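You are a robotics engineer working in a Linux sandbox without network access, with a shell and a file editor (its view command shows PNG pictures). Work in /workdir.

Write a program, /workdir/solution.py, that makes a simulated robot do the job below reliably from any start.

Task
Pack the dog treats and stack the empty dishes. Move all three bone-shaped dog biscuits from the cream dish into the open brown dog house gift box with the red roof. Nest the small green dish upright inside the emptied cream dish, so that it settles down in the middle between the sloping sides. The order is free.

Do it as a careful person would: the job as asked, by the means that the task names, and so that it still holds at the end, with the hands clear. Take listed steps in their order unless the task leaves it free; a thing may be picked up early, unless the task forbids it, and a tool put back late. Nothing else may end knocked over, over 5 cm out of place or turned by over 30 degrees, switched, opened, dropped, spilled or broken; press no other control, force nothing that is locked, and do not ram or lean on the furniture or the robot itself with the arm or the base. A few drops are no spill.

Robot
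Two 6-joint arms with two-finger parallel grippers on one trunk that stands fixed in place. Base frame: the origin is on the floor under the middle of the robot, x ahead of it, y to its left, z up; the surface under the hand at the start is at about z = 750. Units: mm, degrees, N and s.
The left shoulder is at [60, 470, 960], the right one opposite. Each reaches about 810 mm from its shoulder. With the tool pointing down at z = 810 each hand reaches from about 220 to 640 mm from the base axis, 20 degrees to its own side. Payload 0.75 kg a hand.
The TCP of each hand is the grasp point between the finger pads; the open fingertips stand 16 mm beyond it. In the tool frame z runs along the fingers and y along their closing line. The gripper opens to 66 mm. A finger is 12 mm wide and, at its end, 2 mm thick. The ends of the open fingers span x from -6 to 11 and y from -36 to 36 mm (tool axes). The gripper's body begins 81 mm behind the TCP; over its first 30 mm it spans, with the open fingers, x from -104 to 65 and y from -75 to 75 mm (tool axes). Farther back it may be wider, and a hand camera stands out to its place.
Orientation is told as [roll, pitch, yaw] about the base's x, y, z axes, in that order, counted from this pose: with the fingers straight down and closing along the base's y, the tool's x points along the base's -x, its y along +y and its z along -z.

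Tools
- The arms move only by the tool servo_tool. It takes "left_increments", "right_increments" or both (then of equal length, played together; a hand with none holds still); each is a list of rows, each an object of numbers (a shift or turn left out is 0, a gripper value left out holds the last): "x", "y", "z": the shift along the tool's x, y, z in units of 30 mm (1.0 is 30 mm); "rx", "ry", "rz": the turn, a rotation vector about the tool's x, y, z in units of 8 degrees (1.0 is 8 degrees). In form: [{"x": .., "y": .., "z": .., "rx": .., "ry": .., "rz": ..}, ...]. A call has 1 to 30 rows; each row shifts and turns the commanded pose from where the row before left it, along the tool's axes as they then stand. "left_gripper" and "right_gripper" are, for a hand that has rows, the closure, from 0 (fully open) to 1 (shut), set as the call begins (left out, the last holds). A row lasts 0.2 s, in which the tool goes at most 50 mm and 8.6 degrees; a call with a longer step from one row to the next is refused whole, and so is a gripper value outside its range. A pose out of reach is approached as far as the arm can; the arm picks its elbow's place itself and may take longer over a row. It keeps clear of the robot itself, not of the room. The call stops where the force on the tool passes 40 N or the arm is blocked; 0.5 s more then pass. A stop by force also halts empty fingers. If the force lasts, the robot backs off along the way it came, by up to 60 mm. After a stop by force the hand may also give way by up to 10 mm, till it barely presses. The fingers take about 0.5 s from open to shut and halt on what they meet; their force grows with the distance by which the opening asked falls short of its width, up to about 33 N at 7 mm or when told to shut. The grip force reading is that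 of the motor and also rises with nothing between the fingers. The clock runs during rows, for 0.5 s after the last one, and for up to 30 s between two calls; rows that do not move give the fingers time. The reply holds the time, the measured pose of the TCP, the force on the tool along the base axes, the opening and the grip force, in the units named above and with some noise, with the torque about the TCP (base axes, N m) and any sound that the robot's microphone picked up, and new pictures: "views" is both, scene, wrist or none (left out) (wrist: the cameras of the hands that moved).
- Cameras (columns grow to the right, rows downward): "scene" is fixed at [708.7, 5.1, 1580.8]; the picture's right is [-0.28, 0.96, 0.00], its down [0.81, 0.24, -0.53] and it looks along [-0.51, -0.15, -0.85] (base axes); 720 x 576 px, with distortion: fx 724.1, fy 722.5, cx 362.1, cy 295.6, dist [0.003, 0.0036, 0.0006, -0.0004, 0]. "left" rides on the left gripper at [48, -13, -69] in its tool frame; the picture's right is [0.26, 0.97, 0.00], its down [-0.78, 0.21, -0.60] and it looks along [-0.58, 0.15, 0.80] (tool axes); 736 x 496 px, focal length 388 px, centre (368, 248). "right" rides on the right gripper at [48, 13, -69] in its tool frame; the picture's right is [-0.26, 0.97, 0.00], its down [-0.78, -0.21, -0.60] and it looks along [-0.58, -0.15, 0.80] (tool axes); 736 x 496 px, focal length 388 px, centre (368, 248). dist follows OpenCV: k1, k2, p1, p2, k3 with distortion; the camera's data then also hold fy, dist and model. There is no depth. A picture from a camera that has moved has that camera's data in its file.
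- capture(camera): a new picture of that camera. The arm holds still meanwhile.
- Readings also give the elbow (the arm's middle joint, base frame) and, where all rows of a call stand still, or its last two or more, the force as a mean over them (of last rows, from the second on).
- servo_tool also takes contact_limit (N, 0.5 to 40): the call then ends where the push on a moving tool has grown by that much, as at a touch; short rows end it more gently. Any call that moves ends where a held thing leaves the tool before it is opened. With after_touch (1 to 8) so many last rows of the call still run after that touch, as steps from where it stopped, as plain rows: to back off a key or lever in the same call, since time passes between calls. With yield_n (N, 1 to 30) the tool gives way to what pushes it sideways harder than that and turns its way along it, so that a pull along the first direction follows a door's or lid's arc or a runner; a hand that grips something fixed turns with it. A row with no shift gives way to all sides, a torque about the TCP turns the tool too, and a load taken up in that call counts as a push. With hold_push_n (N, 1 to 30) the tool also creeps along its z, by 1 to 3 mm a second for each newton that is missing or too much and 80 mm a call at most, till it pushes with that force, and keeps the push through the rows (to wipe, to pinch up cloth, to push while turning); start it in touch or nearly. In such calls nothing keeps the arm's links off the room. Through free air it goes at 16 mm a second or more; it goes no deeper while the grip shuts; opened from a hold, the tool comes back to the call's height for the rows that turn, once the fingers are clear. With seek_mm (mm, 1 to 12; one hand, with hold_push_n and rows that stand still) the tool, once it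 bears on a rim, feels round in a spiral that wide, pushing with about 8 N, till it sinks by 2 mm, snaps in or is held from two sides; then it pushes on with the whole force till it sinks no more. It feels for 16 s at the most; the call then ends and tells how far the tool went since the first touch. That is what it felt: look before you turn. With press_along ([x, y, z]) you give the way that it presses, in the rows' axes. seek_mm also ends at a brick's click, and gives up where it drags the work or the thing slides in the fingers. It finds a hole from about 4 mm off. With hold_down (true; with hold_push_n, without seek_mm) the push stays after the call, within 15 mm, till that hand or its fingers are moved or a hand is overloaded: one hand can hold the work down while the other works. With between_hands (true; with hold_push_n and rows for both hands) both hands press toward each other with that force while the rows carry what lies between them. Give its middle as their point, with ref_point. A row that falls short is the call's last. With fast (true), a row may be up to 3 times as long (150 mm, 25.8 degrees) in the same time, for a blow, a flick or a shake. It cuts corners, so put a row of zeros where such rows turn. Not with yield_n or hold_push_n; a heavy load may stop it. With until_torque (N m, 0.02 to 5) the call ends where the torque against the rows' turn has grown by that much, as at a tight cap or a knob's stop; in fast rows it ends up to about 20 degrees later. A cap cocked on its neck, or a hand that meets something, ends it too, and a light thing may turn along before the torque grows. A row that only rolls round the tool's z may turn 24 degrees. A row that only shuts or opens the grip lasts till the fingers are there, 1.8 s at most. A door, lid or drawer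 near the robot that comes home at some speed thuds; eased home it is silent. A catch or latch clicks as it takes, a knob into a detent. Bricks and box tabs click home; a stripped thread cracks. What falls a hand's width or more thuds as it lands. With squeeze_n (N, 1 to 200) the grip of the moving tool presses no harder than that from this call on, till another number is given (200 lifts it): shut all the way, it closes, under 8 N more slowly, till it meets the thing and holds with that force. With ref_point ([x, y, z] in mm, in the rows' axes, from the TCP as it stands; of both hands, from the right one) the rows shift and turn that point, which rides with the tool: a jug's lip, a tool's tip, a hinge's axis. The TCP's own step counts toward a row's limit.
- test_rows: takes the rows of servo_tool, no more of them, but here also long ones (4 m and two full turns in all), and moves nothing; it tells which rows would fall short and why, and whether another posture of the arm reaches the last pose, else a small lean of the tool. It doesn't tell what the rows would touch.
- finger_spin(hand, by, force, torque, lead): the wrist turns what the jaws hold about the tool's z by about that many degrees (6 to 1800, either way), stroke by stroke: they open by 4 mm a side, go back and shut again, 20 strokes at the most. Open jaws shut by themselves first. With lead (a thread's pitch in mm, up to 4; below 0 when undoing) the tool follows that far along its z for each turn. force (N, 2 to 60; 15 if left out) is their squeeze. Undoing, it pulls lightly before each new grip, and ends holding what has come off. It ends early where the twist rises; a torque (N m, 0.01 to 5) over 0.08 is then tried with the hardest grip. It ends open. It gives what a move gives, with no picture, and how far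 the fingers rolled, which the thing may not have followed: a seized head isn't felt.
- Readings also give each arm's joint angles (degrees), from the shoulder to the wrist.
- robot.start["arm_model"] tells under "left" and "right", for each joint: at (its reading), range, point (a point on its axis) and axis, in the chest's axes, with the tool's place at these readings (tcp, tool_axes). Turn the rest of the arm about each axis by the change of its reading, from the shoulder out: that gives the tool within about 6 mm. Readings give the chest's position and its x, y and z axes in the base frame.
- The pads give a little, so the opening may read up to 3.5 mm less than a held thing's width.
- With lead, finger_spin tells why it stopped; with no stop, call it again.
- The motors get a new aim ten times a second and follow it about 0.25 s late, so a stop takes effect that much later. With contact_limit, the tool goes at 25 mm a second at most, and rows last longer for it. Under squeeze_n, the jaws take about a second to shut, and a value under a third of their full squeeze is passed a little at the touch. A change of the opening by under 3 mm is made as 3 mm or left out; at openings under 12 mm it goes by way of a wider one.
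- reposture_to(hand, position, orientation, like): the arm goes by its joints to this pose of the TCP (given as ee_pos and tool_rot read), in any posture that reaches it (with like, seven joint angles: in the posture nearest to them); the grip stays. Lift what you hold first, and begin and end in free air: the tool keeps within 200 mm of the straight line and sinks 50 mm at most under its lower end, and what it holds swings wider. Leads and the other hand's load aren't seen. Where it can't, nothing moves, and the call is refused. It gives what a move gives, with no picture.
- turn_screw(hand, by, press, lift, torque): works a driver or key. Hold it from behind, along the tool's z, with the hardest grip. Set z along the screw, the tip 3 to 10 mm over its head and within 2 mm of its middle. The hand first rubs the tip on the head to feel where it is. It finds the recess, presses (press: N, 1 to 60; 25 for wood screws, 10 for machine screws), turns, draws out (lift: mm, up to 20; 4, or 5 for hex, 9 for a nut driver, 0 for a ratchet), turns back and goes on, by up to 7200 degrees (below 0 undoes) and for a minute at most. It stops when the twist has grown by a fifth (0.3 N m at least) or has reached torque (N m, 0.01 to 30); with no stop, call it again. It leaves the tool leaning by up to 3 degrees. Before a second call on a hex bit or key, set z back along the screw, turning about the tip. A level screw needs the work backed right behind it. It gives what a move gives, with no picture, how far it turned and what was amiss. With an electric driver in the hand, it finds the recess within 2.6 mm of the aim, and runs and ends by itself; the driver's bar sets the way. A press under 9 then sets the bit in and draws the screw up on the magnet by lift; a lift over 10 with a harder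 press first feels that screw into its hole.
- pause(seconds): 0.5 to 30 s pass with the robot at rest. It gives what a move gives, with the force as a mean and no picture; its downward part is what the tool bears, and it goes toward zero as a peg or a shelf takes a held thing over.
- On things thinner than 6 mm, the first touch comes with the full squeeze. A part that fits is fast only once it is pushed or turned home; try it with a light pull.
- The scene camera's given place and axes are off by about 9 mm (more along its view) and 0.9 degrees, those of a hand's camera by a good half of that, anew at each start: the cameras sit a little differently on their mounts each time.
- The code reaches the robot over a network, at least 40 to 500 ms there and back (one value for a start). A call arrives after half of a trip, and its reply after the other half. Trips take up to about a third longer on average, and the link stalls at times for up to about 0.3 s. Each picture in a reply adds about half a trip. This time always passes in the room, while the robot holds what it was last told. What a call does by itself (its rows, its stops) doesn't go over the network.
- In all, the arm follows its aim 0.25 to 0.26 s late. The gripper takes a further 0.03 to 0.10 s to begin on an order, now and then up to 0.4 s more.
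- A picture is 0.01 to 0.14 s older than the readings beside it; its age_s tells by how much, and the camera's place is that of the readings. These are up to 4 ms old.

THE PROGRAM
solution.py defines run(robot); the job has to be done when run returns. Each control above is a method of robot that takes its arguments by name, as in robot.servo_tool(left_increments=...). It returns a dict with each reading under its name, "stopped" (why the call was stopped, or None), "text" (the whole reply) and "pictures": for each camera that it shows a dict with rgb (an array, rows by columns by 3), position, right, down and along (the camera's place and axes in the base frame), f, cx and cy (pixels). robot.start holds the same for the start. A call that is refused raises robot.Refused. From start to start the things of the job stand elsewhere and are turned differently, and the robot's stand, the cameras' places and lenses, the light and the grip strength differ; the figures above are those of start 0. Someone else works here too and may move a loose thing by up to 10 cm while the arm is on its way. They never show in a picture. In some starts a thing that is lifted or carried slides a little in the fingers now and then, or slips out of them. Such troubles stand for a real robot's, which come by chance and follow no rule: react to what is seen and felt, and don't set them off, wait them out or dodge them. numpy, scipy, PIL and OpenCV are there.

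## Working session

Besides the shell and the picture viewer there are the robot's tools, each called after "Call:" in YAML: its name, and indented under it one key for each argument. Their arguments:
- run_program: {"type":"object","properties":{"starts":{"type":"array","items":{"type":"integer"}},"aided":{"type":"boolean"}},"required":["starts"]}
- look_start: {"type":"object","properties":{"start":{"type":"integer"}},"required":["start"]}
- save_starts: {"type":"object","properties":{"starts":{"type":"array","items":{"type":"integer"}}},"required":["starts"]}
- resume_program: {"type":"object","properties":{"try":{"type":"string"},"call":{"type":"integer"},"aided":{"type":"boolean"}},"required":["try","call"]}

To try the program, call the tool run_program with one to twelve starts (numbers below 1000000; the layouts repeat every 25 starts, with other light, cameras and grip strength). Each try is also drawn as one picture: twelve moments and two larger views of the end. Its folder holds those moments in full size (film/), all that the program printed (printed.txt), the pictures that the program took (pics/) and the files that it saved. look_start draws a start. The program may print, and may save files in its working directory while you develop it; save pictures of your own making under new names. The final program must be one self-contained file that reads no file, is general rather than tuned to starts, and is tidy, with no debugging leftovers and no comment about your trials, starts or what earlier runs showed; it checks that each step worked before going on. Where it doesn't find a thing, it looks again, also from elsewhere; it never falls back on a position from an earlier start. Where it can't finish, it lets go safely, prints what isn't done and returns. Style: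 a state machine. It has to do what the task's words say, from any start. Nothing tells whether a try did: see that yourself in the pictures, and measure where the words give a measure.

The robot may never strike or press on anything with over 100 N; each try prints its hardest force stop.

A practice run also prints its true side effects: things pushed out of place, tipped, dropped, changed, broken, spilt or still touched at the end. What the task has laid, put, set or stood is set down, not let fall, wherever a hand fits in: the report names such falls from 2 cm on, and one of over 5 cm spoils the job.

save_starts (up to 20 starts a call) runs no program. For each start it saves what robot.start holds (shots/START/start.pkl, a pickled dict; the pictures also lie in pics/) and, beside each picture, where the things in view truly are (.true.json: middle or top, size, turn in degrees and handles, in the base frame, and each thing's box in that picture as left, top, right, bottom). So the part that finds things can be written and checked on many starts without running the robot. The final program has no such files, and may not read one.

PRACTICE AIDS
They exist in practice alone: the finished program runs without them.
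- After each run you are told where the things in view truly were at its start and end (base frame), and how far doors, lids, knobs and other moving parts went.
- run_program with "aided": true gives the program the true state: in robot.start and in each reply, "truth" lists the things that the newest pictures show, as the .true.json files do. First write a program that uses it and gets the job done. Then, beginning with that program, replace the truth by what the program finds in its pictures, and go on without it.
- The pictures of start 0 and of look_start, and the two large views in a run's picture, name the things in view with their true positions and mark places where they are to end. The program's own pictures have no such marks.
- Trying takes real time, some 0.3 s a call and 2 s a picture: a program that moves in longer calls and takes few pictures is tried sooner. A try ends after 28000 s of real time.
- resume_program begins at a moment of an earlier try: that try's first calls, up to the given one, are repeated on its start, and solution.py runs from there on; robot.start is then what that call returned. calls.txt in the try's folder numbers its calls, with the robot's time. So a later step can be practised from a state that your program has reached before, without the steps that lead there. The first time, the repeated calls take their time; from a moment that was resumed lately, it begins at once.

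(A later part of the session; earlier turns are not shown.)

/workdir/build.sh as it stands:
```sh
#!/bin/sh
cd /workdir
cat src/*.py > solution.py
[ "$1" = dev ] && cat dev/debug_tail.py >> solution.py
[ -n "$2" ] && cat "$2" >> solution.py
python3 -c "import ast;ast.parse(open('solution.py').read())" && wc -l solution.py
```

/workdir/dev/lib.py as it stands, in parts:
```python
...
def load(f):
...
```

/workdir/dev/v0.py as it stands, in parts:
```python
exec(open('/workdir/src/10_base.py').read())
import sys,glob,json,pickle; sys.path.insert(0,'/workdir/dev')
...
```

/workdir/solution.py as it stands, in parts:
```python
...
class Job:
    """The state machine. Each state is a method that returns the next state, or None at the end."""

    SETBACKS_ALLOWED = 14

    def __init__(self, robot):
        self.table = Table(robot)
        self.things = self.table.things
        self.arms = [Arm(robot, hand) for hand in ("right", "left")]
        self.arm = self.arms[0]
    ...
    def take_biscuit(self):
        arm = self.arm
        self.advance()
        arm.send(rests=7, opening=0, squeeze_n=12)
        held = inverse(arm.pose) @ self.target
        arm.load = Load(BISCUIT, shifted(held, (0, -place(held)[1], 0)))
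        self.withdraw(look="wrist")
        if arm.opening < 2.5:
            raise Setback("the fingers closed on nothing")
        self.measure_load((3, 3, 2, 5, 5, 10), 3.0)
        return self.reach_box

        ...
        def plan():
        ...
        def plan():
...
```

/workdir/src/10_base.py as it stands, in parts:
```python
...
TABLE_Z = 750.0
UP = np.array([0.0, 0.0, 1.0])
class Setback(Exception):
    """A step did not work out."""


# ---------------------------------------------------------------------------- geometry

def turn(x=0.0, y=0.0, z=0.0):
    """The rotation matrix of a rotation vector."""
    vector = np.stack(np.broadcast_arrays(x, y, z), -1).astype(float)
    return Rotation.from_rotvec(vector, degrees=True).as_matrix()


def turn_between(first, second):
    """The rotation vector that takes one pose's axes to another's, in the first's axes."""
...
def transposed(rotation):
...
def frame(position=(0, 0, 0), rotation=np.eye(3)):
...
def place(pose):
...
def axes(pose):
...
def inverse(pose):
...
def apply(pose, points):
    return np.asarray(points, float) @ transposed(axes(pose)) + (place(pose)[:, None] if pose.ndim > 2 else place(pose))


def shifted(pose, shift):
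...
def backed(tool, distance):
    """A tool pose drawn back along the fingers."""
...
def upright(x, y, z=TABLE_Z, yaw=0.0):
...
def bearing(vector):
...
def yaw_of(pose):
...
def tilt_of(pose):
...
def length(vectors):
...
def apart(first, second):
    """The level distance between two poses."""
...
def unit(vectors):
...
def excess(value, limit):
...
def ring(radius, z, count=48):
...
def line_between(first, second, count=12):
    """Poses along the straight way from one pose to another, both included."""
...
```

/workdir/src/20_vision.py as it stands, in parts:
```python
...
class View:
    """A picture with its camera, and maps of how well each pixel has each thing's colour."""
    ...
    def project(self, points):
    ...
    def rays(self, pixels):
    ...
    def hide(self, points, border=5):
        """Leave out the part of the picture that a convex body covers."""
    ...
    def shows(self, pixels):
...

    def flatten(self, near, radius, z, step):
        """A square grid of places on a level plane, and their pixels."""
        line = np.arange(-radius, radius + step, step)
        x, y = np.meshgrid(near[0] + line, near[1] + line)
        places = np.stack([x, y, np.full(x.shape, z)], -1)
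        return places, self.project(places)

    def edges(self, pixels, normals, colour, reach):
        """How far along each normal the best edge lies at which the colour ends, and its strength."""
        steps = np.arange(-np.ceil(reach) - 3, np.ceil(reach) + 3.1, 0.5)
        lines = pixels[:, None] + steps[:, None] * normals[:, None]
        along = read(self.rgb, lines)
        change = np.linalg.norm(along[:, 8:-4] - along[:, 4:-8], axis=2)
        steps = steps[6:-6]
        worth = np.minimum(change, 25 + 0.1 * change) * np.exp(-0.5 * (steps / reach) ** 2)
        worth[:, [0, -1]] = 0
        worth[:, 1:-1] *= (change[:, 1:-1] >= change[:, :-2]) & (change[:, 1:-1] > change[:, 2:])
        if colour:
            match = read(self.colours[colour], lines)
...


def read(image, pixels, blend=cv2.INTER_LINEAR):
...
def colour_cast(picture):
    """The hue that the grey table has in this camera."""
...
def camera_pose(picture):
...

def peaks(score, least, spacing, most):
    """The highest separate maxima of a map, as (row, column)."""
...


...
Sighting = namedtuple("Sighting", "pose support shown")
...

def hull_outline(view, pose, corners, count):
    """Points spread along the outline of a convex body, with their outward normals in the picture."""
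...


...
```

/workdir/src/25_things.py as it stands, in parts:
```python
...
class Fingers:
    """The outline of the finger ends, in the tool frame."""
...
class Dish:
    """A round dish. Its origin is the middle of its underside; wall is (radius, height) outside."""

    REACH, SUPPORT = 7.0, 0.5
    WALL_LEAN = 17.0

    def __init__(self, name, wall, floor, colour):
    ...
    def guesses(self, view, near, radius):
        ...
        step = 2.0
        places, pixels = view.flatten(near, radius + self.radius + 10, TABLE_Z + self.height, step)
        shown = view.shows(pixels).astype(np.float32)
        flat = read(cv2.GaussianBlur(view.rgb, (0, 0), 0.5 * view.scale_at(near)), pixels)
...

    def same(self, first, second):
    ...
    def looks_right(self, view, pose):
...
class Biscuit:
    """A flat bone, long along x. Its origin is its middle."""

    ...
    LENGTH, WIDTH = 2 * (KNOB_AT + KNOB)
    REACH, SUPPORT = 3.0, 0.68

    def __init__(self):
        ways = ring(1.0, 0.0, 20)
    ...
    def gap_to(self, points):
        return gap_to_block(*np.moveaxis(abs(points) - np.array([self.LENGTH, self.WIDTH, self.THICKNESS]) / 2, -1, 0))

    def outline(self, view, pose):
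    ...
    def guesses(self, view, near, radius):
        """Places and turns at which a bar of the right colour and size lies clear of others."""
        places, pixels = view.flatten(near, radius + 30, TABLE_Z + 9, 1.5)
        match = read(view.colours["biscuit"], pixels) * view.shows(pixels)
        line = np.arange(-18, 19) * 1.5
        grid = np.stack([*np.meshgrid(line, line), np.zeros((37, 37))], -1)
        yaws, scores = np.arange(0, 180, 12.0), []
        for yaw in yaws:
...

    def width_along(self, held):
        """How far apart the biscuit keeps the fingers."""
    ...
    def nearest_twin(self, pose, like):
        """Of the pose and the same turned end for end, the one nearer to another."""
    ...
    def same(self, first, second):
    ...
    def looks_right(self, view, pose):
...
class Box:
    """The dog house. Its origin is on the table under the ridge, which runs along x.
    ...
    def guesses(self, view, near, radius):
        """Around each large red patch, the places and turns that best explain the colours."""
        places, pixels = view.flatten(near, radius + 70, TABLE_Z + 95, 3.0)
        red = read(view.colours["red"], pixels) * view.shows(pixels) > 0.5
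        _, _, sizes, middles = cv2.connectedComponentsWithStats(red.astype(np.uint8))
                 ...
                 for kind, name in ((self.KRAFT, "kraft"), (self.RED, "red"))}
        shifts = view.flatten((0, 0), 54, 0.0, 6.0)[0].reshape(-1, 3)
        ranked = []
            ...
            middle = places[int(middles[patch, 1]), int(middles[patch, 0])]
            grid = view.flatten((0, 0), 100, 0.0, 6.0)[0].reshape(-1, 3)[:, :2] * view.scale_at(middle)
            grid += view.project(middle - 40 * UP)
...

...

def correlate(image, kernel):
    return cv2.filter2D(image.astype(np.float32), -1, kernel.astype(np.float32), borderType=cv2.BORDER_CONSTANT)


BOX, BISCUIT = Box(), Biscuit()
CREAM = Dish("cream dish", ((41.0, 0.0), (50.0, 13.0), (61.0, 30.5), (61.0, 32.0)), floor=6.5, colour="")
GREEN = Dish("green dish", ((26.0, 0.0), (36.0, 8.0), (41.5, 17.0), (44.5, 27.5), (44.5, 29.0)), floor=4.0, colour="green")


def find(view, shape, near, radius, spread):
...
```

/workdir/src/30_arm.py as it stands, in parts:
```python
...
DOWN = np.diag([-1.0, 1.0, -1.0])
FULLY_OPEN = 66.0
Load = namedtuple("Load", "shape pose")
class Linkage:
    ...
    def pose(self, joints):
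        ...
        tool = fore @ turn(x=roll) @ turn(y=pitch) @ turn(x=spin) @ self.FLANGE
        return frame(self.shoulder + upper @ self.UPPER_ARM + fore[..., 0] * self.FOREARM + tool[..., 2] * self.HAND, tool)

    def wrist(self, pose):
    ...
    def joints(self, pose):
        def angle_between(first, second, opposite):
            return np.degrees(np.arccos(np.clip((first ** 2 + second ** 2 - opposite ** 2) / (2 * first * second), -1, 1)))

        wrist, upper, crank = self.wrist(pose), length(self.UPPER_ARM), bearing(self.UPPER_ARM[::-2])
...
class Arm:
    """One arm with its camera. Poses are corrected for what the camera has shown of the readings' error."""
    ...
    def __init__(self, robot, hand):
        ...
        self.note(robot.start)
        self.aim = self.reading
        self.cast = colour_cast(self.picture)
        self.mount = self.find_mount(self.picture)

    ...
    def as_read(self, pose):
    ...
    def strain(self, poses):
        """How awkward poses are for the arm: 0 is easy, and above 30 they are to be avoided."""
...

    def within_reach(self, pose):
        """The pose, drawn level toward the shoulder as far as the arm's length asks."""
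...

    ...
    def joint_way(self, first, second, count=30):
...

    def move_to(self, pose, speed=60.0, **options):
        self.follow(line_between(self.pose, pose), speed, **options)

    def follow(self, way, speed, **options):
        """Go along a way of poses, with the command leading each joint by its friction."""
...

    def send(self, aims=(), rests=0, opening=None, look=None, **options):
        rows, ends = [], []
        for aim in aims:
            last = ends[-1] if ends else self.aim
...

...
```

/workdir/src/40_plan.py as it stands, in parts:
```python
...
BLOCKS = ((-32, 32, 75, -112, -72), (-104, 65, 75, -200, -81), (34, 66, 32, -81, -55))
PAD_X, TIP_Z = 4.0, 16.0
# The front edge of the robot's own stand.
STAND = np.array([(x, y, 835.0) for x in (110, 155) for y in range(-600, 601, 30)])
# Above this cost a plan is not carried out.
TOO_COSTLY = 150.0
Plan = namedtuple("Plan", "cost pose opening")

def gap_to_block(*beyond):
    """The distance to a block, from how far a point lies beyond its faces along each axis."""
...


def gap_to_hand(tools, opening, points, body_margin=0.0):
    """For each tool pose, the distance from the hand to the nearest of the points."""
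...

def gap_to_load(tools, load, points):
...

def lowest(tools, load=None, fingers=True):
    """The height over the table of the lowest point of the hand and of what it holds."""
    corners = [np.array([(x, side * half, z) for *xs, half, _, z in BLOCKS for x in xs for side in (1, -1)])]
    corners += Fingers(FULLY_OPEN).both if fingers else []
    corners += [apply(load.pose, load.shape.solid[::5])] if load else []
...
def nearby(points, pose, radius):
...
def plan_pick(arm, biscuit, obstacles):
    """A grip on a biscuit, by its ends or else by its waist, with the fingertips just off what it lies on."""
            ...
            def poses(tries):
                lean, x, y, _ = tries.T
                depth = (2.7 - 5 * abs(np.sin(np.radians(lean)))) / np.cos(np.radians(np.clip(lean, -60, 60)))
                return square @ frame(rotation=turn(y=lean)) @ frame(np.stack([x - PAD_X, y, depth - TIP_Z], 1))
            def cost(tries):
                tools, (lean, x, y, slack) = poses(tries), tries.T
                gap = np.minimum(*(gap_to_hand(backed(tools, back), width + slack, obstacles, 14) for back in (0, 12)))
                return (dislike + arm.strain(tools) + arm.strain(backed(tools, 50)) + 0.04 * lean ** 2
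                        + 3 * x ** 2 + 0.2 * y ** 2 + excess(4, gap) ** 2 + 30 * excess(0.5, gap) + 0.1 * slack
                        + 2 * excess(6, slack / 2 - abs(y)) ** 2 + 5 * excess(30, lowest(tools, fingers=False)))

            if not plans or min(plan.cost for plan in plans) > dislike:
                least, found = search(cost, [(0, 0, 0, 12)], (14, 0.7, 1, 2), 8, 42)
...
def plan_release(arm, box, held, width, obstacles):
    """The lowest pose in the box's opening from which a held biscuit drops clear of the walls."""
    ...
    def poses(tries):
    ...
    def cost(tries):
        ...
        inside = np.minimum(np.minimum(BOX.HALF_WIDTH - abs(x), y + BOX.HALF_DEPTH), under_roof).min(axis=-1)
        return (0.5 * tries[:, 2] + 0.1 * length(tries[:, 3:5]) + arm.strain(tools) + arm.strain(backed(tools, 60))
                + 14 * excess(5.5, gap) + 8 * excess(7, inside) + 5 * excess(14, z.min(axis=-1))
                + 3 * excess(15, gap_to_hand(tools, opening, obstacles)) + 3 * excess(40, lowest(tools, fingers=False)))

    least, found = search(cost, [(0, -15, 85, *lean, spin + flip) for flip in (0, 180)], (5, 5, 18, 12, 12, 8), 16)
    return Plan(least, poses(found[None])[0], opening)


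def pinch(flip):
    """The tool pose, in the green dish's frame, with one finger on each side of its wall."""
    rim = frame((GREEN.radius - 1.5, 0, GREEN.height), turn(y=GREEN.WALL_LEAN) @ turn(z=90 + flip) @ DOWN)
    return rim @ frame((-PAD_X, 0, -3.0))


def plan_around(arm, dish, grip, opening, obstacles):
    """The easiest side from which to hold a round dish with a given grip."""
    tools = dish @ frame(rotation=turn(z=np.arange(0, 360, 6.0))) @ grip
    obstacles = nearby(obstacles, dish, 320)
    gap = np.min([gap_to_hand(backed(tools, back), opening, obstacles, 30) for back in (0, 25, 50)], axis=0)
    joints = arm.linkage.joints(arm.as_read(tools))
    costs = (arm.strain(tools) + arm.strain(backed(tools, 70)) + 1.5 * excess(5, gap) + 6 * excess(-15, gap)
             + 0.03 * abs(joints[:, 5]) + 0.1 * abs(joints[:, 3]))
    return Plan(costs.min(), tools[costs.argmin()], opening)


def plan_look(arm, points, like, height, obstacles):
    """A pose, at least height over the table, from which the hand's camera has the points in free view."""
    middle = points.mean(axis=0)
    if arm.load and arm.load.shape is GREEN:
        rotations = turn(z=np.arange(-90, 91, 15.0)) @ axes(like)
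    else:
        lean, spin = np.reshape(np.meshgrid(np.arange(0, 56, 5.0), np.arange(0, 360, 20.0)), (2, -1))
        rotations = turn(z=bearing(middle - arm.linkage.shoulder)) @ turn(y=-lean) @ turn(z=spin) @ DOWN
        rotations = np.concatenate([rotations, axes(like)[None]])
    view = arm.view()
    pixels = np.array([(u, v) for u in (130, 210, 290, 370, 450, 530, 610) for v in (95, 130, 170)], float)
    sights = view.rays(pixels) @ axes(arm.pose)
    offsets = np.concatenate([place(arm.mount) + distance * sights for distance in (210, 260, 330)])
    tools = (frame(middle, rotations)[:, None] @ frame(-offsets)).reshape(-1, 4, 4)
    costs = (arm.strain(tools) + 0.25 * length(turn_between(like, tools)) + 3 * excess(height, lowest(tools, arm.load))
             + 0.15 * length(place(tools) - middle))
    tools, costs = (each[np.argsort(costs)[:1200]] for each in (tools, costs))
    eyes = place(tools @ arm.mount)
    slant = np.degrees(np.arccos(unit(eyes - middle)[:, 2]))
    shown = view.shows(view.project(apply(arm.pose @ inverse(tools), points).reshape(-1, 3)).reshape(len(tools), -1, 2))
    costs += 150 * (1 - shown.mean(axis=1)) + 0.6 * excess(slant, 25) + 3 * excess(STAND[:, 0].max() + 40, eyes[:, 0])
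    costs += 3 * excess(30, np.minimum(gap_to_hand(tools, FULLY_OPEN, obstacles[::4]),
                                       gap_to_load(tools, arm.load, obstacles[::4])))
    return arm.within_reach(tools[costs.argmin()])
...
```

View /tmp/a.png

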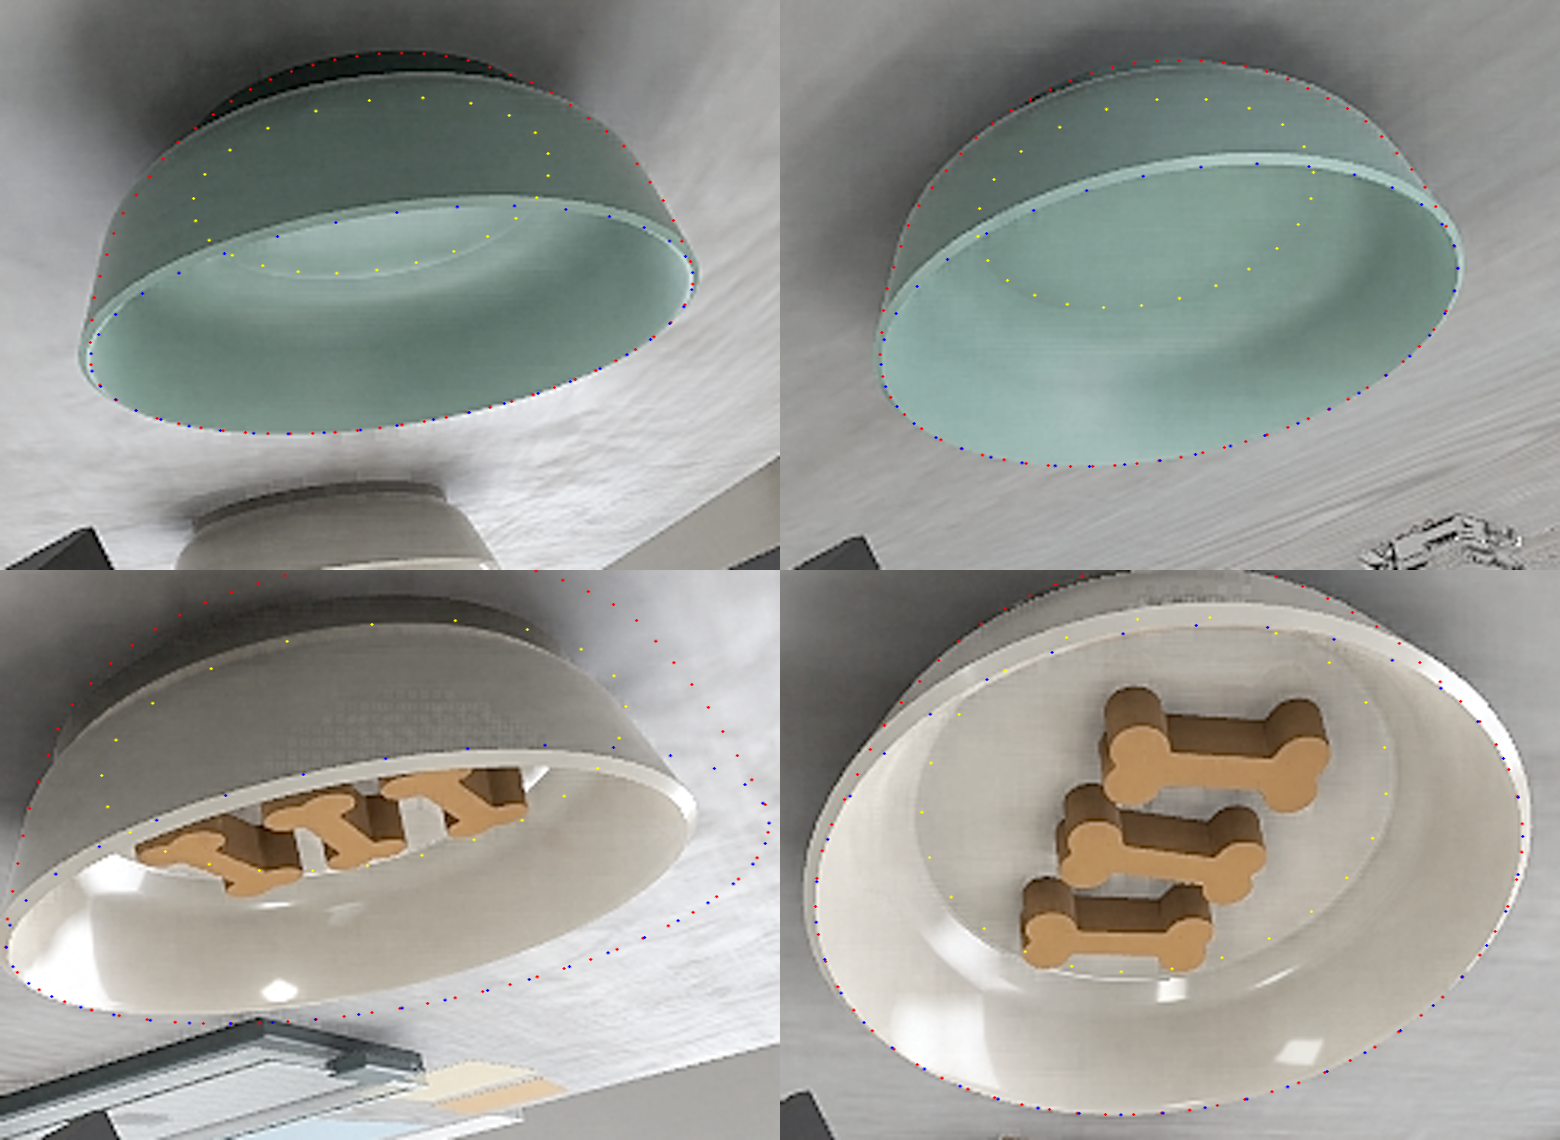

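```bash
cd /workdir; cp -r src /tmp/src_v1; python3 - <<'EOF'
import re
def sub(f,a,b,n=1):
    s=open(f).read(); assert s.count(a)>=1,(f,a); open(f,'w').write(s.replace(a,b) if n==0 else s.replace(a,b,n))
f='src/10_base.py'
sub(f,'''    return np.asarray(points, float) @ transposed(axes(pose)) + (place(pose)[:, None] if pose.ndim > 2 else place(pose))
''','''    origin = place(pose)[:, None] if pose.ndim > 2 else place(pose)
    return np.asarray(points, float) @ transposed(axes(pose)) + origin
''')
open(f,'a').write('''

def lines_through(*poses):
    return np.concatenate([line_between(first, second) for first, second in zip(poses, poses[1:])])


def level_grid(middle, radius, z, step):
    """A square grid of places on a level plane."""
    line = np.arange(-radius, radius + step, step)
    x, y = np.meshgrid(middle[0] + line, middle[1] + line)
    return np.stack([x, y, np.full(x.shape, z)], -1)


def gap_to_block(*beyond):
    """The distance to a block, from how far a point lies beyond its faces along each axis."""
    beyond = np.broadcast_arrays(*beyond)
    return np.sqrt(sum(np.square(np.maximum(each, 0)) for each in beyond)) + np.minimum(np.max(beyond, axis=0), 0)
''')
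f='src/20_vision.py'
s=open(f).read()
a=s.index('    def flatten');b=s.index('    def edges')
s=s[:a]+'''    def slid_to(self, pose, z):
        """A pose moved along the line of sight to a given height."""
        sight = place(pose) - place(self.pose)
        return shifted(pose, sight * (z - place(pose)[2]) / sight[2])

'''+s[b:]
s=s.replace('''def peaks(''','''def correlate(image, kernel):
    return cv2.filter2D(image.astype(np.float32), -1, kernel.astype(np.float32), borderType=cv2.BORDER_CONSTANT)


def peaks(''')
s=s.replace('''def hull_outline(''','''def merit(sighting):
    return sighting.support * np.sqrt(sighting.shown)


def believable(view, shape, sighting, least_shown=0.3):
    return sighting.support > shape.SUPPORT and sighting.shown > least_shown and shape.looks_right(view, sighting.pose)


def distinct(view, shape, sightings):
    """The believable sightings, the best first and each thing once."""
    kept = []
    for each in sorted(sightings, key=merit, reverse=True):
        if believable(view, shape, each) and not any(shape.same(each.pose, other.pose) for other in kept):
            kept.append(each)
    return kept


def find(view, shape, near, radius, spread):
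    """Every sighting of a shape within a radius of a place."""
    guesses = shape.guesses(view, near, radius)
    return distinct(view, shape, [fit(view, shape, guess, spread, shape.REACH) for guess in guesses])


def find_again(view, shape, expected, spread, shifts):
    """The pose of a shape that is about where expected, or shifted by about one of shifts; None if it isn't."""
    best = fit(view, shape, expected, spread, shape.REACH)
    for shift in shifts:
        if best.support < 0.85:
            best = max(best, fit(view, shape, shifted(expected, shift), spread, shape.REACH), key=merit)
    return best.pose if believable(view, shape, best, 0.12) else None


def hull_outline(''')
open(f,'w').write(s)

f='src/25_things.py'
s=open(f).read()
s=s[:s.index('def correlate(')]+'''BOX, BISCUIT = Box(), Biscuit()
CREAM = Dish("cream dish", ((44, 0), (49, 4.5), (55.5, 17), (60.3, 31), (60.3, 32)), floor=6.5, colour="")
GREEN = Dish("green dish", ((27, 0), (33.5, 5.5), (39.5, 13), (43, 21), (44.5, 28), (44.5, 29)), floor=6.0,
             colour="green")
'''
s=s.replace('''    REACH, SUPPORT = 7.0, 0.5
    WALL_LEAN = 17.0
''','''    REACH, SUPPORT = 7.0, 0.5
''')
s=s.replace('''        places, pixels = view.flatten(near, radius + self.radius + 10, TABLE_Z + self.height, step)
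''','''        places = level_grid(near, radius + self.radius + 10, TABLE_Z + self.height, step)
        pixels = view.project(places)
''')
s=s.replace('''        places, pixels = view.flatten(near, radius + 30, TABLE_Z + 9, 1.5)
''','''        places = level_grid(near, radius + 30, TABLE_Z + 9, 1.5)
        pixels = view.project(places)
''')
s=s.replace('''        line = np.arange(-18, 19) * 1.5
        grid = np.stack([*np.meshgrid(line, line), np.zeros((37, 37))], -1)
''','''        grid = level_grid((0, 0), 27, 0.0, 1.5)
''')
s=s.replace('''        places, pixels = view.flatten(near, radius + 70, TABLE_Z + 95, 3.0)
''','''        places = level_grid(near, radius + 70, TABLE_Z + 95, 3.0)
        pixels = view.project(places)
''')
s=s.replace("view.flatten((0, 0), 54, 0.0, 6.0)[0]","level_grid((0, 0), 54, 0.0, 6.0)").replace("view.flatten((0, 0), 100, 0.0, 6.0)[0]","level_grid((0, 0), 100, 0.0, 6.0)")
s=s.replace('''    REACH, SUPPORT = 3.0, 0.68
''','''    REACH, SUPPORT = 3.0, 0.68
    name = "biscuit"
''')
s=s.replace('''        return gap_to_block(*np.moveaxis(abs(points) - np.array([self.LENGTH, self.WIDTH, self.THICKNESS]) / 2, -1, 0))
''','''        half = np.array([self.LENGTH, self.WIDTH, self.THICKNESS]) / 2
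        return gap_to_block(*np.moveaxis(abs(points) - half, -1, 0))
''')
open(f,'w').write(s)

f='src/30_arm.py'
sub(f,'''        return frame(self.shoulder + upper @ self.UPPER_ARM + fore[..., 0] * self.FOREARM + tool[..., 2] * self.HAND, tool)
''','''        wrist = self.shoulder + upper @ self.UPPER_ARM + fore[..., 0] * self.FOREARM
        return frame(wrist + tool[..., 2] * self.HAND, tool)
''')
sub(f,'''            return np.degrees(np.arccos(np.clip((first ** 2 + second ** 2 - opposite ** 2) / (2 * first * second), -1, 1)))
''','''            cosine = (first ** 2 + second ** 2 - opposite ** 2) / (2 * first * second)
            return np.degrees(np.arccos(np.clip(cosine, -1, 1)))
''')
sub(f,'''    def within_reach(''','''    def wrist_travel(self, poses, start):
        """How far the wrist's joints turn on the way from a start to each pose."""
        ends, start = (self.linkage.joints(self.as_read(each)) for each in (poses, start))
        return abs(ends - start)[..., 3:].sum(axis=-1)

    def within_reach(''')
sub(f,'''    def move_to(self, pose, speed=60.0, **options):
        self.follow(line_between(self.pose, pose), speed, **options)

''','')
sub(f,'''    def send(self, aims=(), rests=0, opening=None, look=None, **options):
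''','''    def send(self, aims=(), rests=0, opening=None, look=None, **options):
        """Command a series of poses and then some rows of rest; look names the pictures wanted at the end."""
''')
sub(f,'''                self.aim = self.reading
                raise''','''                self.aim = self.reading
                raise''')

f='src/40_plan.py'
s=open(f).read()
s=s[:s.index('def gap_to_block')]+s[s.index('def gap_to_hand'):]
s=s.replace('''# Above this cost''','''# The hand and a biscuit travel this high over the table.
TRAVEL_HEIGHT = BOX.TOP + 20
# Above this cost''')
s=s.replace('''def lowest(''','''def clearance(arm, tools, opening, points, body_margin=0.0):
    return np.minimum(gap_to_hand(tools, opening, points, body_margin), gap_to_load(tools, arm.load, points))


def lowest(''')
s=s.replace("depth = (2.7 - 5","depth = (3.3 - 5")
s=s.replace('''                return (dislike + arm.strain(tools) + arm.strain(backed(tools, 50)) + 0.04 * lean ** 2
                        + 3 * x ** 2 + 0.2 * y ** 2 + excess(4, gap) ** 2 + 30 * excess(0.5, gap) + 0.1 * slack
                        + 2 * excess(6, slack / 2 - abs(y)) ** 2 + 5 * excess(30, lowest(tools, fingers=False)))
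''','''                return (dislike + arm.strain(tools) + arm.strain(backed(tools, 50))
                        + 0.03 * arm.wrist_travel(tools, arm.pose) + 0.04 * lean ** 2 + 3 * x ** 2 + 0.2 * y ** 2
                        + excess(4, gap) ** 2 + 30 * excess(0.5, gap) + 5 * excess(30, lowest(tools, fingers=False))
                        + 0.1 * slack + 2 * excess(6, slack / 2 - abs(y)) ** 2)
''')
s=s.replace('''                gap = np.minimum(*(gap_to_hand(backed(tools, back), width + slack, obstacles, 14) for back in (0, 12)))
''','''                gap = np.min([gap_to_hand(backed(tools, back), width + slack, obstacles, 14) for back in (0, 12)], 0)
''')
s=s.replace('''        return (0.5 * tries[:, 2] + 0.1 * length(tries[:, 3:5]) + arm.strain(tools) + arm.strain(backed(tools, 60))
                + 14 * excess(5.5, gap) + 8 * excess(7, inside) + 5 * excess(14, z.min(axis=-1))
                + 3 * excess(15, gap_to_hand(tools, opening, obstacles)) + 3 * excess(40, lowest(tools, fingers=False)))

    least, found = search(cost, [(0, -15, 85, *lean, spin + flip) for flip in (0, 180)], (5, 5, 18, 12, 12, 8), 16)
''','''        return (0.5 * tries[:, 2] + 0.1 * length(tries[:, 3:5]) + arm.strain(tools) + arm.strain(backed(tools, 60))
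                + 14 * excess(5.5, gap) + 8 * excess(7, inside) + 5 * excess(34, z.min(axis=-1))
                + 3 * excess(15, gap_to_hand(tools, opening, obstacles))
                + 3 * excess(40, lowest(tools, fingers=False)) + 0.015 * arm.wrist_travel(tools, arm.pose))

    starts = [(0, -15, 85, *lean, spin + flip) for flip in (0, 180)]
    least, found = search(cost, starts, (5, 5, 18, 12, 12, 8), 16)
''')
s=s[:s.index('def pinch')]+'''def pinch(flip):
    """The tool pose, in the green dish's frame, with one finger on each side of its wall."""
    rim = frame((GREEN.radius - 0.8, 0, GREEN.height), turn(y=PINCH_LEAN) @ turn(z=90 + flip) @ DOWN)
    return rim @ frame((-PAD_X, 0, PINCH_DEPTH - TIP_Z))


def plan_around(arm, dish, grip, opening, obstacles, start):
    """The easiest side from which to hold a round dish with a given grip, coming from a start."""
    tools = dish @ frame(rotation=turn(z=np.arange(0, 360, 6.0))) @ grip
    obstacles = nearby(obstacles, dish, 320)
    gap = np.min([gap_to_hand(backed(tools, back), opening, obstacles, 30) for back in (0, 25, 50)], axis=0)
    roll = arm.linkage.joints(arm.as_read(tools))[:, 3]
    costs = (arm.strain(tools) + arm.strain(backed(tools, 70)) + 1.5 * excess(5, gap) + 6 * excess(-15, gap)
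             + 0.1 * abs(roll) + 0.04 * arm.wrist_travel(tools, start) + 5 * excess(3, lowest(tools, opening=opening)))
    return Plan(costs.min(), tools[costs.argmin()], opening)


def plan_look(arm, points, like, obstacles):
    """A pose at travelling height, turned about like another, whose camera has the points in free view."""
    middle, view = points.mean(axis=0), arm.view()
    lean, spin = np.reshape(np.meshgrid(np.arange(0, 56, 5.0), np.arange(0, 360, 20.0)), (2, -1))
    rotations = turn(z=bearing(middle - arm.linkage.shoulder)) @ turn(y=-lean) @ turn(z=spin) @ DOWN
    rotations = np.concatenate([rotations, axes(like)[None]])
    pixels = np.array([(u, v) for u in range(130, 611, 80) for v in (95, 130, 170)], float)
    sights = view.rays(pixels) @ axes(arm.pose)
    offsets = np.concatenate([place(arm.mount) + distance * sights for distance in (210, 260, 330)])
    tools = (frame(middle, rotations)[:, None] @ frame(-offsets)).reshape(-1, 4, 4)
    costs = (arm.strain(tools) + 0.25 * length(turn_between(like, tools)) + 0.15 * length(place(tools) - middle)
             + 3 * excess(TRAVEL_HEIGHT, lowest(tools, arm.load)))
    tools, costs = (each[np.argsort(costs)[:1200]] for each in (tools, costs))
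    eyes = place(tools @ arm.mount)
    slant = np.degrees(np.arccos(unit(eyes - middle)[:, 2]))
    shown = view.shows(view.project(apply(arm.pose @ inverse(tools), points)))
    costs += 150 * (1 - shown.mean(axis=1)) + 0.6 * excess(slant, 25) + 3 * excess(STAND[:, 0].max() + 40, eyes[:, 0])
    costs += 3 * excess(30, clearance(arm, tools, FULLY_OPEN, obstacles[::4]))
    return arm.within_reach(tools[costs.argmin()])


def plan_way(arm, goal, obstacles):
    """A way up, across and down that keeps the travelling height and stays clear of the obstacles."""
    for height in TRAVEL_HEIGHT + np.arange(0, 160, 20):
        first, second = (arm.within_reach(shifted(pose, excess(height, lowest(pose, arm.load)) * UP))
                         for pose in (arm.pose, goal))
        over = arm.joint_way(first, second)
        if lowest(over, arm.load).min() > TRAVEL_HEIGHT - 8 and clearance(arm, over, FULLY_OPEN, obstacles).min() > 15:
            break
    return np.concatenate([line_between(arm.pose, first), over, line_between(second, goal)])


def plan_low_way(arm, start, goal, obstacles):
    """The straight way for a held thing, bent sideways as far as is needed to pass the obstacles."""
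    held = line_between(start @ arm.load.pose, goal @ arm.load.pose, 40)
    aside = np.sin(np.linspace(0, np.pi, 40))[:, None] * unit(np.cross(UP, place(held[-1]) - place(held[0])))
    bends = np.arange(-140, 141, 20)
    ways = [shifted(held, bend * aside) @ inverse(arm.load.pose) for bend in bends]
    costs = [np.mean(arm.strain(way) + excess(20, clearance(arm, way, arm.opening, obstacles, 5)) ** 2)
             for way in ways]
    return ways[np.argmin(costs + 0.1 * abs(bends))]
'''
s=s.replace('''PAD_X, TIP_Z = 4.0, 16.0
''','''PAD_X, TIP_Z = 4.0, 16.0
# How the fingers lean, and how far they reach down, on the green dish's wall.
PINCH_LEAN, PINCH_DEPTH = 19.0, 18.0
''')
s=s.replace('''def lowest(tools, load=None, fingers=True):
    """The height over the table of the lowest point of the hand and of what it holds."""
''','''def lowest(tools, load=None, opening=FULLY_OPEN):
    """The height over the table of the lowest point of hand and load; with no opening, without the fingers."""
''').replace("corners += Fingers(FULLY_OPEN).both if fingers else []","corners += [] if opening is None else Fingers(opening).both").replace("lowest(tools, fingers=False)","lowest(tools, opening=None)")
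open(f,'w').write(s)
EOF
cat > src/45_table.py <<'EOF'


# ---------------------------------------------------------------------------- what is where

WORK_MIDDLE, WORK_RADIUS = np.array([450.0, -40.0, TABLE_Z]), 430.0


class Table:
    """The poses of the things as last seen, and what the fixed camera adds to them."""

    def __init__(self, robot):
        self.robot = robot
        self.things, self.biscuits = {}, []
        self.dismissed = []
        self.cast = colour_cast(robot.start["pictures"]["scene"])
        self.shift, self.aligned = np.zeros(3), False

    def obstacles(self, *left_out):
        solids = [apply(pose, shape.solid) for shape, pose in self.things.items() if shape not in left_out]
        return np.concatenate([STAND] + solids)

    def dish_under(self, pose, dishes=(GREEN, CREAM)):
        inside = (dish for dish in dishes if dish in self.things and apart(self.things[dish], pose) < dish.radius - 6)
        return next(inside, None)

    def floor_under(self, pose, dishes=(GREEN, CREAM)):
        dish = self.dish_under(pose, dishes)
        return place(self.things[dish])[2] + dish.floor if dish else TABLE_Z

    def dishes_apart(self, green):
        return apart(green, self.things[CREAM]) if CREAM in self.things else np.inf

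    def may_lean(self, shape, pose):
        """Whether this is the green dish, at a place where it would rest on the cream dish's side."""
        return shape is GREEN and 10 < self.dishes_apart(pose) < GREEN.radius + CREAM.radius - 5

    def standing(self, view, dish, seen):
        """The pose of a dish that is seen there and stands level on what is under it."""
        pose = upright(*(apply(seen, dish.height * UP) - dish.height * UP))
        return view.slid_to(pose, self.floor_under(pose, [CREAM] if dish is GREEN else []))

    def free_spot(self, near, radius):
        """The nearest place on the table at which a thing of that radius is clear of the others."""
        spots = level_grid(place(near), 140, TABLE_Z, 10).reshape(-1, 3)
        gap = length(spots[:, None, :2] - self.obstacles()[::3, :2]).min(axis=1) - radius
        indoors = np.any([apart(frame(spots), pose) < 60 for pose in self.things.values()], axis=0)
        return spots[np.argmin(apart(frame(spots), near) + 20 * excess(12, gap) + 1000 * indoors)]

    # -- the fixed camera

    def scene(self, reply=None):
        picture = (reply or self.robot.capture(camera="scene"))["pictures"]["scene"]
        return View(picture, shifted(camera_pose(picture), self.shift), self.cast)

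    def align(self, view, shape):
        """Shift the fixed camera so that it agrees with what a hand has just seen of a thing."""
        found = find(view, shape, place(self.things[shape]), 45, (15, 15, 12, 0.5, 0.5, 15))
        if found and found[0].support > 0.8 and found[0].shown > 0.8:
            correction = place(self.things[shape]) - place(found[0].pose)
            self.shift, self.aligned = self.shift + correction, True
            view.pose = shifted(view.pose, correction)

    def watch(self, view, shapes):
        """Take over from the fixed camera the things that are new or that have been moved."""
        height_doubt, limit = (3, 20) if self.aligned else (12, 45)
        for shape in shapes:
            found = find(view, shape, WORK_MIDDLE, WORK_RADIUS, (15, 15, height_doubt, 0.5, 0.5, 15))
            seen = next((each for each in found if not self.is_dismissed(shape, each.pose)), None)
            known = self.things.get(shape)
            if seen and (known is None or seen.support > 0.75 and differs(shape, known, seen.pose, limit)):
                self.things[shape] = upright(*place(seen.pose)[:2], yaw=yaw_of(seen.pose))

    def survey(self):
        view = self.scene()
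        self.watch(view, (BOX, CREAM, GREEN))
        found = self.find_biscuits(view, WORK_MIDDLE, WORK_RADIUS)
        self.biscuits = [pose for pose in found if not self.is_dismissed(BISCUIT, pose)]

    def is_dismissed(self, shape, pose):
        """Whether a hand has looked for such a thing at that place in vain."""
        return any(other is shape and apart(pose, at) < 15 for other, at in self.dismissed)

    # -- biscuits

    def find_biscuits(self, view, near, radius, height_doubt=1.0):
        """The biscuits outside the box that a picture shows, lying flat, aslant or on edge."""
        if BOX in self.things:
            view.hide(apply(self.things[BOX], BOX.corners), border=2)
        sightings = []
        for guess in BISCUIT.guesses(view, near, radius):
            guess = view.slid_to(guess, self.floor_under(guess) + BISCUIT.THICKNESS / 2)
            best = fit(view, BISCUIT, guess, (5, 5, height_doubt, 0.3, 0.3, 15), BISCUIT.REACH)
            if best.support < 0.85:
                for other in (guess, guess @ frame((0, 0, 4), turn(x=90))):
                    loose = fit(view, BISCUIT, shifted(other, 3 * UP), (5, 5, 5, 12, 12, 15), BISCUIT.REACH)
                    best = max(best, loose._replace(support=loose.support - 0.1), key=merit)
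            sightings.append(best)
        return [each.pose for each in distinct(view, BISCUIT, sightings)]

    def forget_biscuits(self, around, radius):
        self.biscuits = [pose for pose in self.biscuits if apart(pose, around) > radius]

    def update_biscuits(self, view, around, radius):
        """Replace the known biscuits around a pose by those that the picture shows there."""
        found = self.find_biscuits(view, place(around), radius)
        self.forget_biscuits(around, radius)
        self.biscuits = found + [pose for pose in self.biscuits if all(apart(pose, other) > 14 for other in found)]
        return found


def differs(shape, first, second, limit):
    return apart(first, second) > limit or shape is BOX and length(turn_between(first, second)) > 0.7 * limit
EOF
cat > src/48_hand.py <<'EOF'


# ---------------------------------------------------------------------------- the hands at work

class Hand(Arm):
    """An arm among the things on the table: it looks at them, closes in on them and holds them."""

    def __init__(self, robot, hand, table):
        super().__init__(robot, hand)
        self.table, self.things = table, table.things
        self.plan = self.way_out = None

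    # -- getting about

    def travel(self, goal, run_in=0.0, **options):
        """Go over the things to a pose, the last run_in along the fingers."""
        before = self.within_reach(backed(goal, run_in))
        way = np.concatenate([plan_way(self, before, self.table.obstacles()), line_between(before, goal)])
        self.follow(way, 90 if self.load or run_in else 140, **options)

    def park(self):
        if apart(self.pose, self.home) > 20:
            self.travel(self.home)

    def at_height(self, pose, height):
        """The pose, raised or lowered till the load is that high over the table."""
        return shifted(pose, (TABLE_Z + height - apply(pose @ self.load.pose, self.load.shape.solid)[:, 2].min()) * UP)

    def advance(self, standoff, speed=50, **options):
        """Join the line along which the fingers come to the planned pose, and follow it to a standoff."""
        goal = self.plan.pose
        bend = backed(goal, 0.35 * standoff - 0.65 * place(inverse(goal) @ self.pose)[2])
        self.follow(lines_through(self.pose, bend, backed(goal, standoff)), speed, **options)

    def arrive(self):
        """The last stretch, in two parts so that the second mends the first's error."""
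        self.advance(11)
        self.advance(0, 25)

    def withdraw(self, **options):
        way_out, self.way_out = self.way_out, None
        if way_out is not None:
            self.follow(line_between(self.pose, way_out), 50, **options)

    def close_in(self, thing, relocate, *standoffs):
        """Stop at each standoff before the planned pose, and let the plan follow the thing as seen from there."""
        relative, opening = inverse(thing) @ self.plan.pose, None if self.load else self.plan.opening
        self.travel(backed(self.plan.pose, standoffs[0]), 30, look="wrist", opening=opening)
        for standoff in standoffs:
            for looks in range(3):
                if length(place(self.pose) - place(backed(self.plan.pose, standoff))) > 6:
                    self.advance(standoff, look="wrist")
                elif looks:
                    break
                thing = relocate(thing)
                self.plan = self.plan._replace(pose=thing @ relative)
                self.way_out = backed(self.plan.pose, standoffs[0])
        return thing

    # -- looking

    def look_at(self, points, like=None, look="wrist"):
        self.travel(plan_look(self, points, self.pose if like is None else like, self.table.obstacles()), look=look)

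    def spot(self, shape, near, radius=140):
        """Find the box or a dish in the newest picture and note its pose; gives the sighting, or None."""
        view, table = self.view(), self.table
        tilt = 4.0 if not self.levelled else 10.0 if table.may_lean(shape, near) else 1.5
        found = find(view, shape, place(near), radius, (15, 15, 8, tilt, tilt, 15))
        if not found:
            return None
        seen = found[0].pose
        if shape is BOX:
            self.things[BOX], self.levelled = self.level_by(seen), True
        else:
            self.things[shape] = seen if table.may_lean(shape, seen) else table.standing(view, shape, seen)
        return found[0]

    def inspect(self, shape, like=None):
        """Look at the box or a dish from above, till it is seen whole or where it was expected."""
        table = self.table
        for _ in range(3):
            expected = self.things[shape]
            self.look_at(apply(expected, shape.landmarks), like, look="both")
            seen, scene = self.spot(shape, expected), table.scene(self.reply)
            if seen:
                table.align(scene, shape)
            table.watch(scene, [each for each in self.things if not (seen and each is shape)])
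            if seen and (seen.shown > 0.9 or apart(expected, self.things[shape]) < 25):
                return self.things[shape]
            if self.things[shape] is expected:
                break
        table.dismissed.append((shape, self.things.pop(shape)))
        raise Lost(f"the {shape.name} is not where it was expected", expected)

    def relocate(self, shape, expected, tilt=1.5):
        """The pose of the box or a dish in the newest picture, taken from close by."""
        seen = find_again(self.view(), shape, expected, (6, 6, 3, tilt, tilt, 3), ring(10, 0, 6))
        if seen is None or differs(shape, expected, seen, 25):
            raise Setback(f"the {shape.name} is no longer where it was")
        self.things[shape] = seen
        return seen

    def relocate_biscuit(self, expected):
        found = self.table.find_biscuits(self.view(), place(expected), 12, height_doubt=4.0)
        seen = min(found, key=lambda pose: apart(pose, expected), default=None)
        if seen is None or apart(seen, expected) > 10:
            raise Setback("the biscuit is no longer where it was")
        return BISCUIT.nearest_twin(seen, expected)

    # -- holding

    def grip(self, shape, pose, squeeze):
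        self.send(rests=7, opening=0, squeeze_n=squeeze)
        self.load = Load(shape, inverse(self.plan.pose) @ pose)
        self.things.pop(shape, None)

    def let_go(self, opening):
        self.forget_load()
        self.send(rests=4, opening=opening)

    def forget_load(self):
        """The held thing is taken to lie where it was last held."""
        if self.load.shape is GREEN:
            self.things[GREEN] = upright(*place(self.pose @ self.load.pose)[:2])
        self.load = None

    def has_lost_load(self):
        return "left the tool" in (self.reply["stopped"] or "") or self.opening < self.load.shape.LEAST_OPENING

    def measure_load(self):
        """See how the held thing sits in the fingers, in which it may have slid; False if it isn't seen there."""
        shape, held = self.load
        slides = shape.REACH * np.array([[0.8], [1.6], [2.4]]) * axes(self.pose)[:, 2]
        seen = find_again(self.view(with_load=True), shape, self.pose @ held, (4, 4, 4, 7, 7, 7), slides)
        if seen is not None:
            self.load = Load(shape, inverse(self.pose) @ seen)
        return seen is not None

    def pinch_depth(self):
        """How far below the held dish's rim the fingertips reach."""
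        return GREEN.height - apply(inverse(self.load.pose), (PAD_X, 0, TIP_Z))[2]

    def set_down(self, goal, opening):
        """Lower the load straight to a pose in which it rests, open the fingers and draw them out."""
        self.way_out = self.pose
        self.follow(line_between(self.pose, shifted(goal, 10 * UP)), 40)
        self.follow(line_between(self.pose, goal), 20)
        self.way_out = backed(self.pose, 45)
        self.let_go(opening)
        self.withdraw()
EOF
cat > src/50_job.py <<'EOF'


# ---------------------------------------------------------------------------- the job

BISCUIT_COUNT, BISCUIT_SQUEEZE, FULL_SQUEEZE = 3, 12, 200
# The green dish is carried low over the table, and lifted just over the cream dish's rim.
CARRY_HEIGHT, CROSSING_HEIGHT = 24.0, CREAM.height + 9
# Places that the hands look at when something is missing.
SEARCH_PLACES = [upright(x, y) for x in (290, 420, 550) for y in (-320, -190, -60, 70, 200)]


class Job:
    """The state machine. Each state is a method that returns the next state, or None at the end."""

    STEPS_ALLOWED, SETBACKS_ALLOWED, STEPS_TO_GIVE_UP = 160, 16, 10

    def __init__(self, robot):
        self.robot, self.table = robot, Table(robot)
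        self.things = self.table.things
        self.hands = [Hand(robot, hand, self.table) for hand in ("right", "left")]
        self.hand = self.hands[0]
        self.target = self.nested = None
        self.packed = self.nestings = 0
        self.unsearched, self.giving_up = list(SEARCH_PLACES), False

    def run(self):
        state, steps_left, setbacks = self.survey, self.STEPS_ALLOWED, 0
        while state and steps_left:
            try:
                state = state()
            except (Setback, self.robot.Refused) as setback:
                print(f"Setback: {setback}")
                if isinstance(setback, Lost):
                    self.search_from(setback.last_seen)
                state, setbacks = self.recover, setbacks + 1
            steps_left -= 1
            if state and not self.giving_up and (not steps_left or setbacks > self.SETBACKS_ALLOWED):
                state, steps_left, self.giving_up = self.recover, self.STEPS_TO_GIVE_UP, True
        self.report()

    def report(self):
        missing = max(BISCUIT_COUNT - self.packed, len(self.table.biscuits))
        if self.table.biscuits:
            print(f"Not done: {missing} of the biscuits still to be packed.")
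        elif missing:
            print(f"Not confirmed: {missing} of the biscuits not seen to go into the box, and not found outside it.")
        if not self.is_nested():
            print("Not done: the green dish is not nested in the cream dish.")
        elif not missing:
            print("Done: the biscuits are in the box and the green dish is nested in the cream dish.")

    def is_nested(self):
        """Whether the dishes have been seen nested, and not been seen elsewhere since."""
        return self.nested is not None and all(self.things.get(dish) is pose for dish, pose in self.nested.items())

    def search_from(self, pose):
        self.unsearched = sorted(SEARCH_PLACES, key=lambda other: apart(other, pose))

    def use(self, hand):
        if hand is not self.hand:
            self.hand.park()
            self.hand = hand
        return hand

    def preference(self, hand):
        return 15 if hand is self.hand and hand.levelled else 0

    # -- finding out what to do

    def survey(self):
        """Get the hands out of the way and see what is where."""
        self.hand.park()
        for hand in self.hands:
            hand.park()
        self.table.survey()
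        return self.choose

    def choose(self):
        if self.giving_up:
            return None
        if self.unsearched and (len(self.things) < 3 or self.packed < BISCUIT_COUNT and not self.table.biscuits):
            return self.search
        if self.table.biscuits and BOX in self.things:
            return self.reach_biscuit
        if any(self.table.dish_under(pose) for pose in self.table.biscuits):
            return None
        if GREEN in self.things and CREAM in self.things and not self.is_nested():
            return self.check_dishes
        return self.survey if apart(self.hand.pose, self.hand.home) > 20 else None

    def search(self):
        """Look for what is missing at the next place, with the nearer hand's camera."""
        at = self.unsearched.pop(0)
        hand = self.use(min(self.hands, key=lambda hand: apart(hand.home, at) - 15 * self.preference(hand)))
        hand.look_at(place(at) + ring(85, 0, 12))
        for shape in (BOX, CREAM, GREEN):
            if shape not in self.things:
                hand.spot(shape, at)
        self.table.update_biscuits(hand.view(), at, 110)
        return self.choose

    # -- the biscuits

    def plan_packing(self, hand, biscuit):
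        pick = plan_pick(hand, biscuit, self.table.obstacles())
        held = inverse(pick.pose) @ biscuit
        return pick, plan_release(hand, self.things[BOX], held, BISCUIT.width_along(held), self.table.obstacles(BOX))

    def reach_biscuit(self):
        table, expected = self.table, self.table.biscuits[0]
        plans = {hand: self.plan_packing(hand, expected) for hand in self.hands}
        hand = self.use(min(plans, key=lambda hand: sum(plan.cost for plan in plans[hand]) - self.preference(hand)))
        pick, release = plans[hand]
        if release.cost > TOO_COSTLY:
            raise Setback("the box is out of reach")
        around, dish = expected, table.dish_under(expected)
        if dish:
            table.forget_biscuits(self.things[dish], dish.radius + 20)
        if not hand.levelled:
            hand.inspect(BOX, release.pose)
        if dish:
            around = hand.inspect(dish, pick.pose)
        else:
            hand.look_at(place(expected) + ring(50, 0, 12), pick.pose)
        found = table.update_biscuits(hand.view(), around, 80)
        if not found:
            table.dismissed.append((BISCUIT, expected))
            raise Lost("there is no biscuit where one was expected", expected)

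        def plan_for(biscuit):
            others = [apply(other, BISCUIT.solid) for other in found if other is not biscuit]
            return plan_pick(hand, biscuit, np.concatenate([table.obstacles(), *others])), biscuit

        hand.plan, biscuit = min(map(plan_for, found), key=lambda option: option[0].cost)
        if hand.plan.cost > TOO_COSTLY:
            raise Setback("there is no safe grip on the biscuit")
        self.target = hand.close_in(biscuit, hand.relocate_biscuit, 45)
        table.forget_biscuits(biscuit, 1)
        return self.take_biscuit

    def take_biscuit(self):
        hand = self.hand
        hand.arrive()
        hand.grip(BISCUIT, self.target, BISCUIT_SQUEEZE)
        hand.withdraw(look="wrist")
        if hand.has_lost_load():
            raise Setback("the fingers closed on nothing")
        if not hand.measure_load() and abs(hand.opening - BISCUIT.width_along(hand.load.pose)) > 5:
            return self.put_down
        return self.reach_box

    def find_box(self):
        self.hand.inspect(BOX)
        self.hand.measure_load()
        return self.reach_box

    def reach_box(self):
        hand, held = self.hand, self.hand.load.pose
        hand.plan = plan_release(hand, self.things[BOX], held, hand.opening + 1.5, self.table.obstacles(BOX))
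        if hand.plan.cost > TOO_COSTLY:
            return self.put_down

        def relocate(expected):
            hand.measure_load()
            if length(apply(hand.load.pose, BISCUIT.solid) - apply(held, BISCUIT.solid)).max() > 4.5:
                raise Setback("the biscuit has slid in the fingers")
            return hand.relocate(BOX, expected)

        over_roof = (BOX.TOP + 12 - lowest(hand.plan.pose, hand.load)) / -hand.plan.pose[2, 2]
        hand.close_in(self.things[BOX], relocate, np.clip(over_roof, 45, 110), 22)
        return self.release_biscuit

    def release_biscuit(self):
        hand = self.hand
        hand.arrive()
        if hand.has_lost_load():
            raise Setback("the biscuit has slipped out")
        hand.let_go(hand.plan.opening)
        self.search_from(self.things[BOX])
        hand.withdraw(look="wrist")
        hand.relocate(BOX, self.things[BOX])
        self.packed += 1
        return self.choose if self.table.biscuits else self.survey

    # -- the dishes

    def plan_nest(self, hand, grip, start):
        """The pose that presses the green dish lightly on the middle of the cream dish's floor."""
        nest = upright(*place(self.things[CREAM])[:2], TABLE_Z + CREAM.floor - 1.5)
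        return plan_around(hand, nest, grip, 11, self.table.obstacles(GREEN), start)

    def plan_nesting(self, hand):
        """The plans to take the green dish by its wall and to nest it."""
        green, options = self.things[GREEN], []
        opening = 24 if self.table.dishes_apart(green) > GREEN.radius + CREAM.radius else 14
        for grip in (pinch(0), pinch(180)):
            take = plan_around(hand, green, grip, opening, self.table.obstacles(GREEN), hand.pose)
            options.append((take, self.plan_nest(hand, grip, take.pose)))
        return min(options, key=lambda plans: sum(plan.cost for plan in plans))

    def check_dishes(self):
        """See whether the green dish sits in the middle of the cream dish, or else whether that is empty."""
        plans = {hand: self.plan_nesting(hand) for hand in self.hands}
        hand = self.use(min(plans, key=lambda hand: sum(plan.cost for plan in plans[hand]) - self.preference(hand)))
        if not hand.levelled and BOX in self.things:
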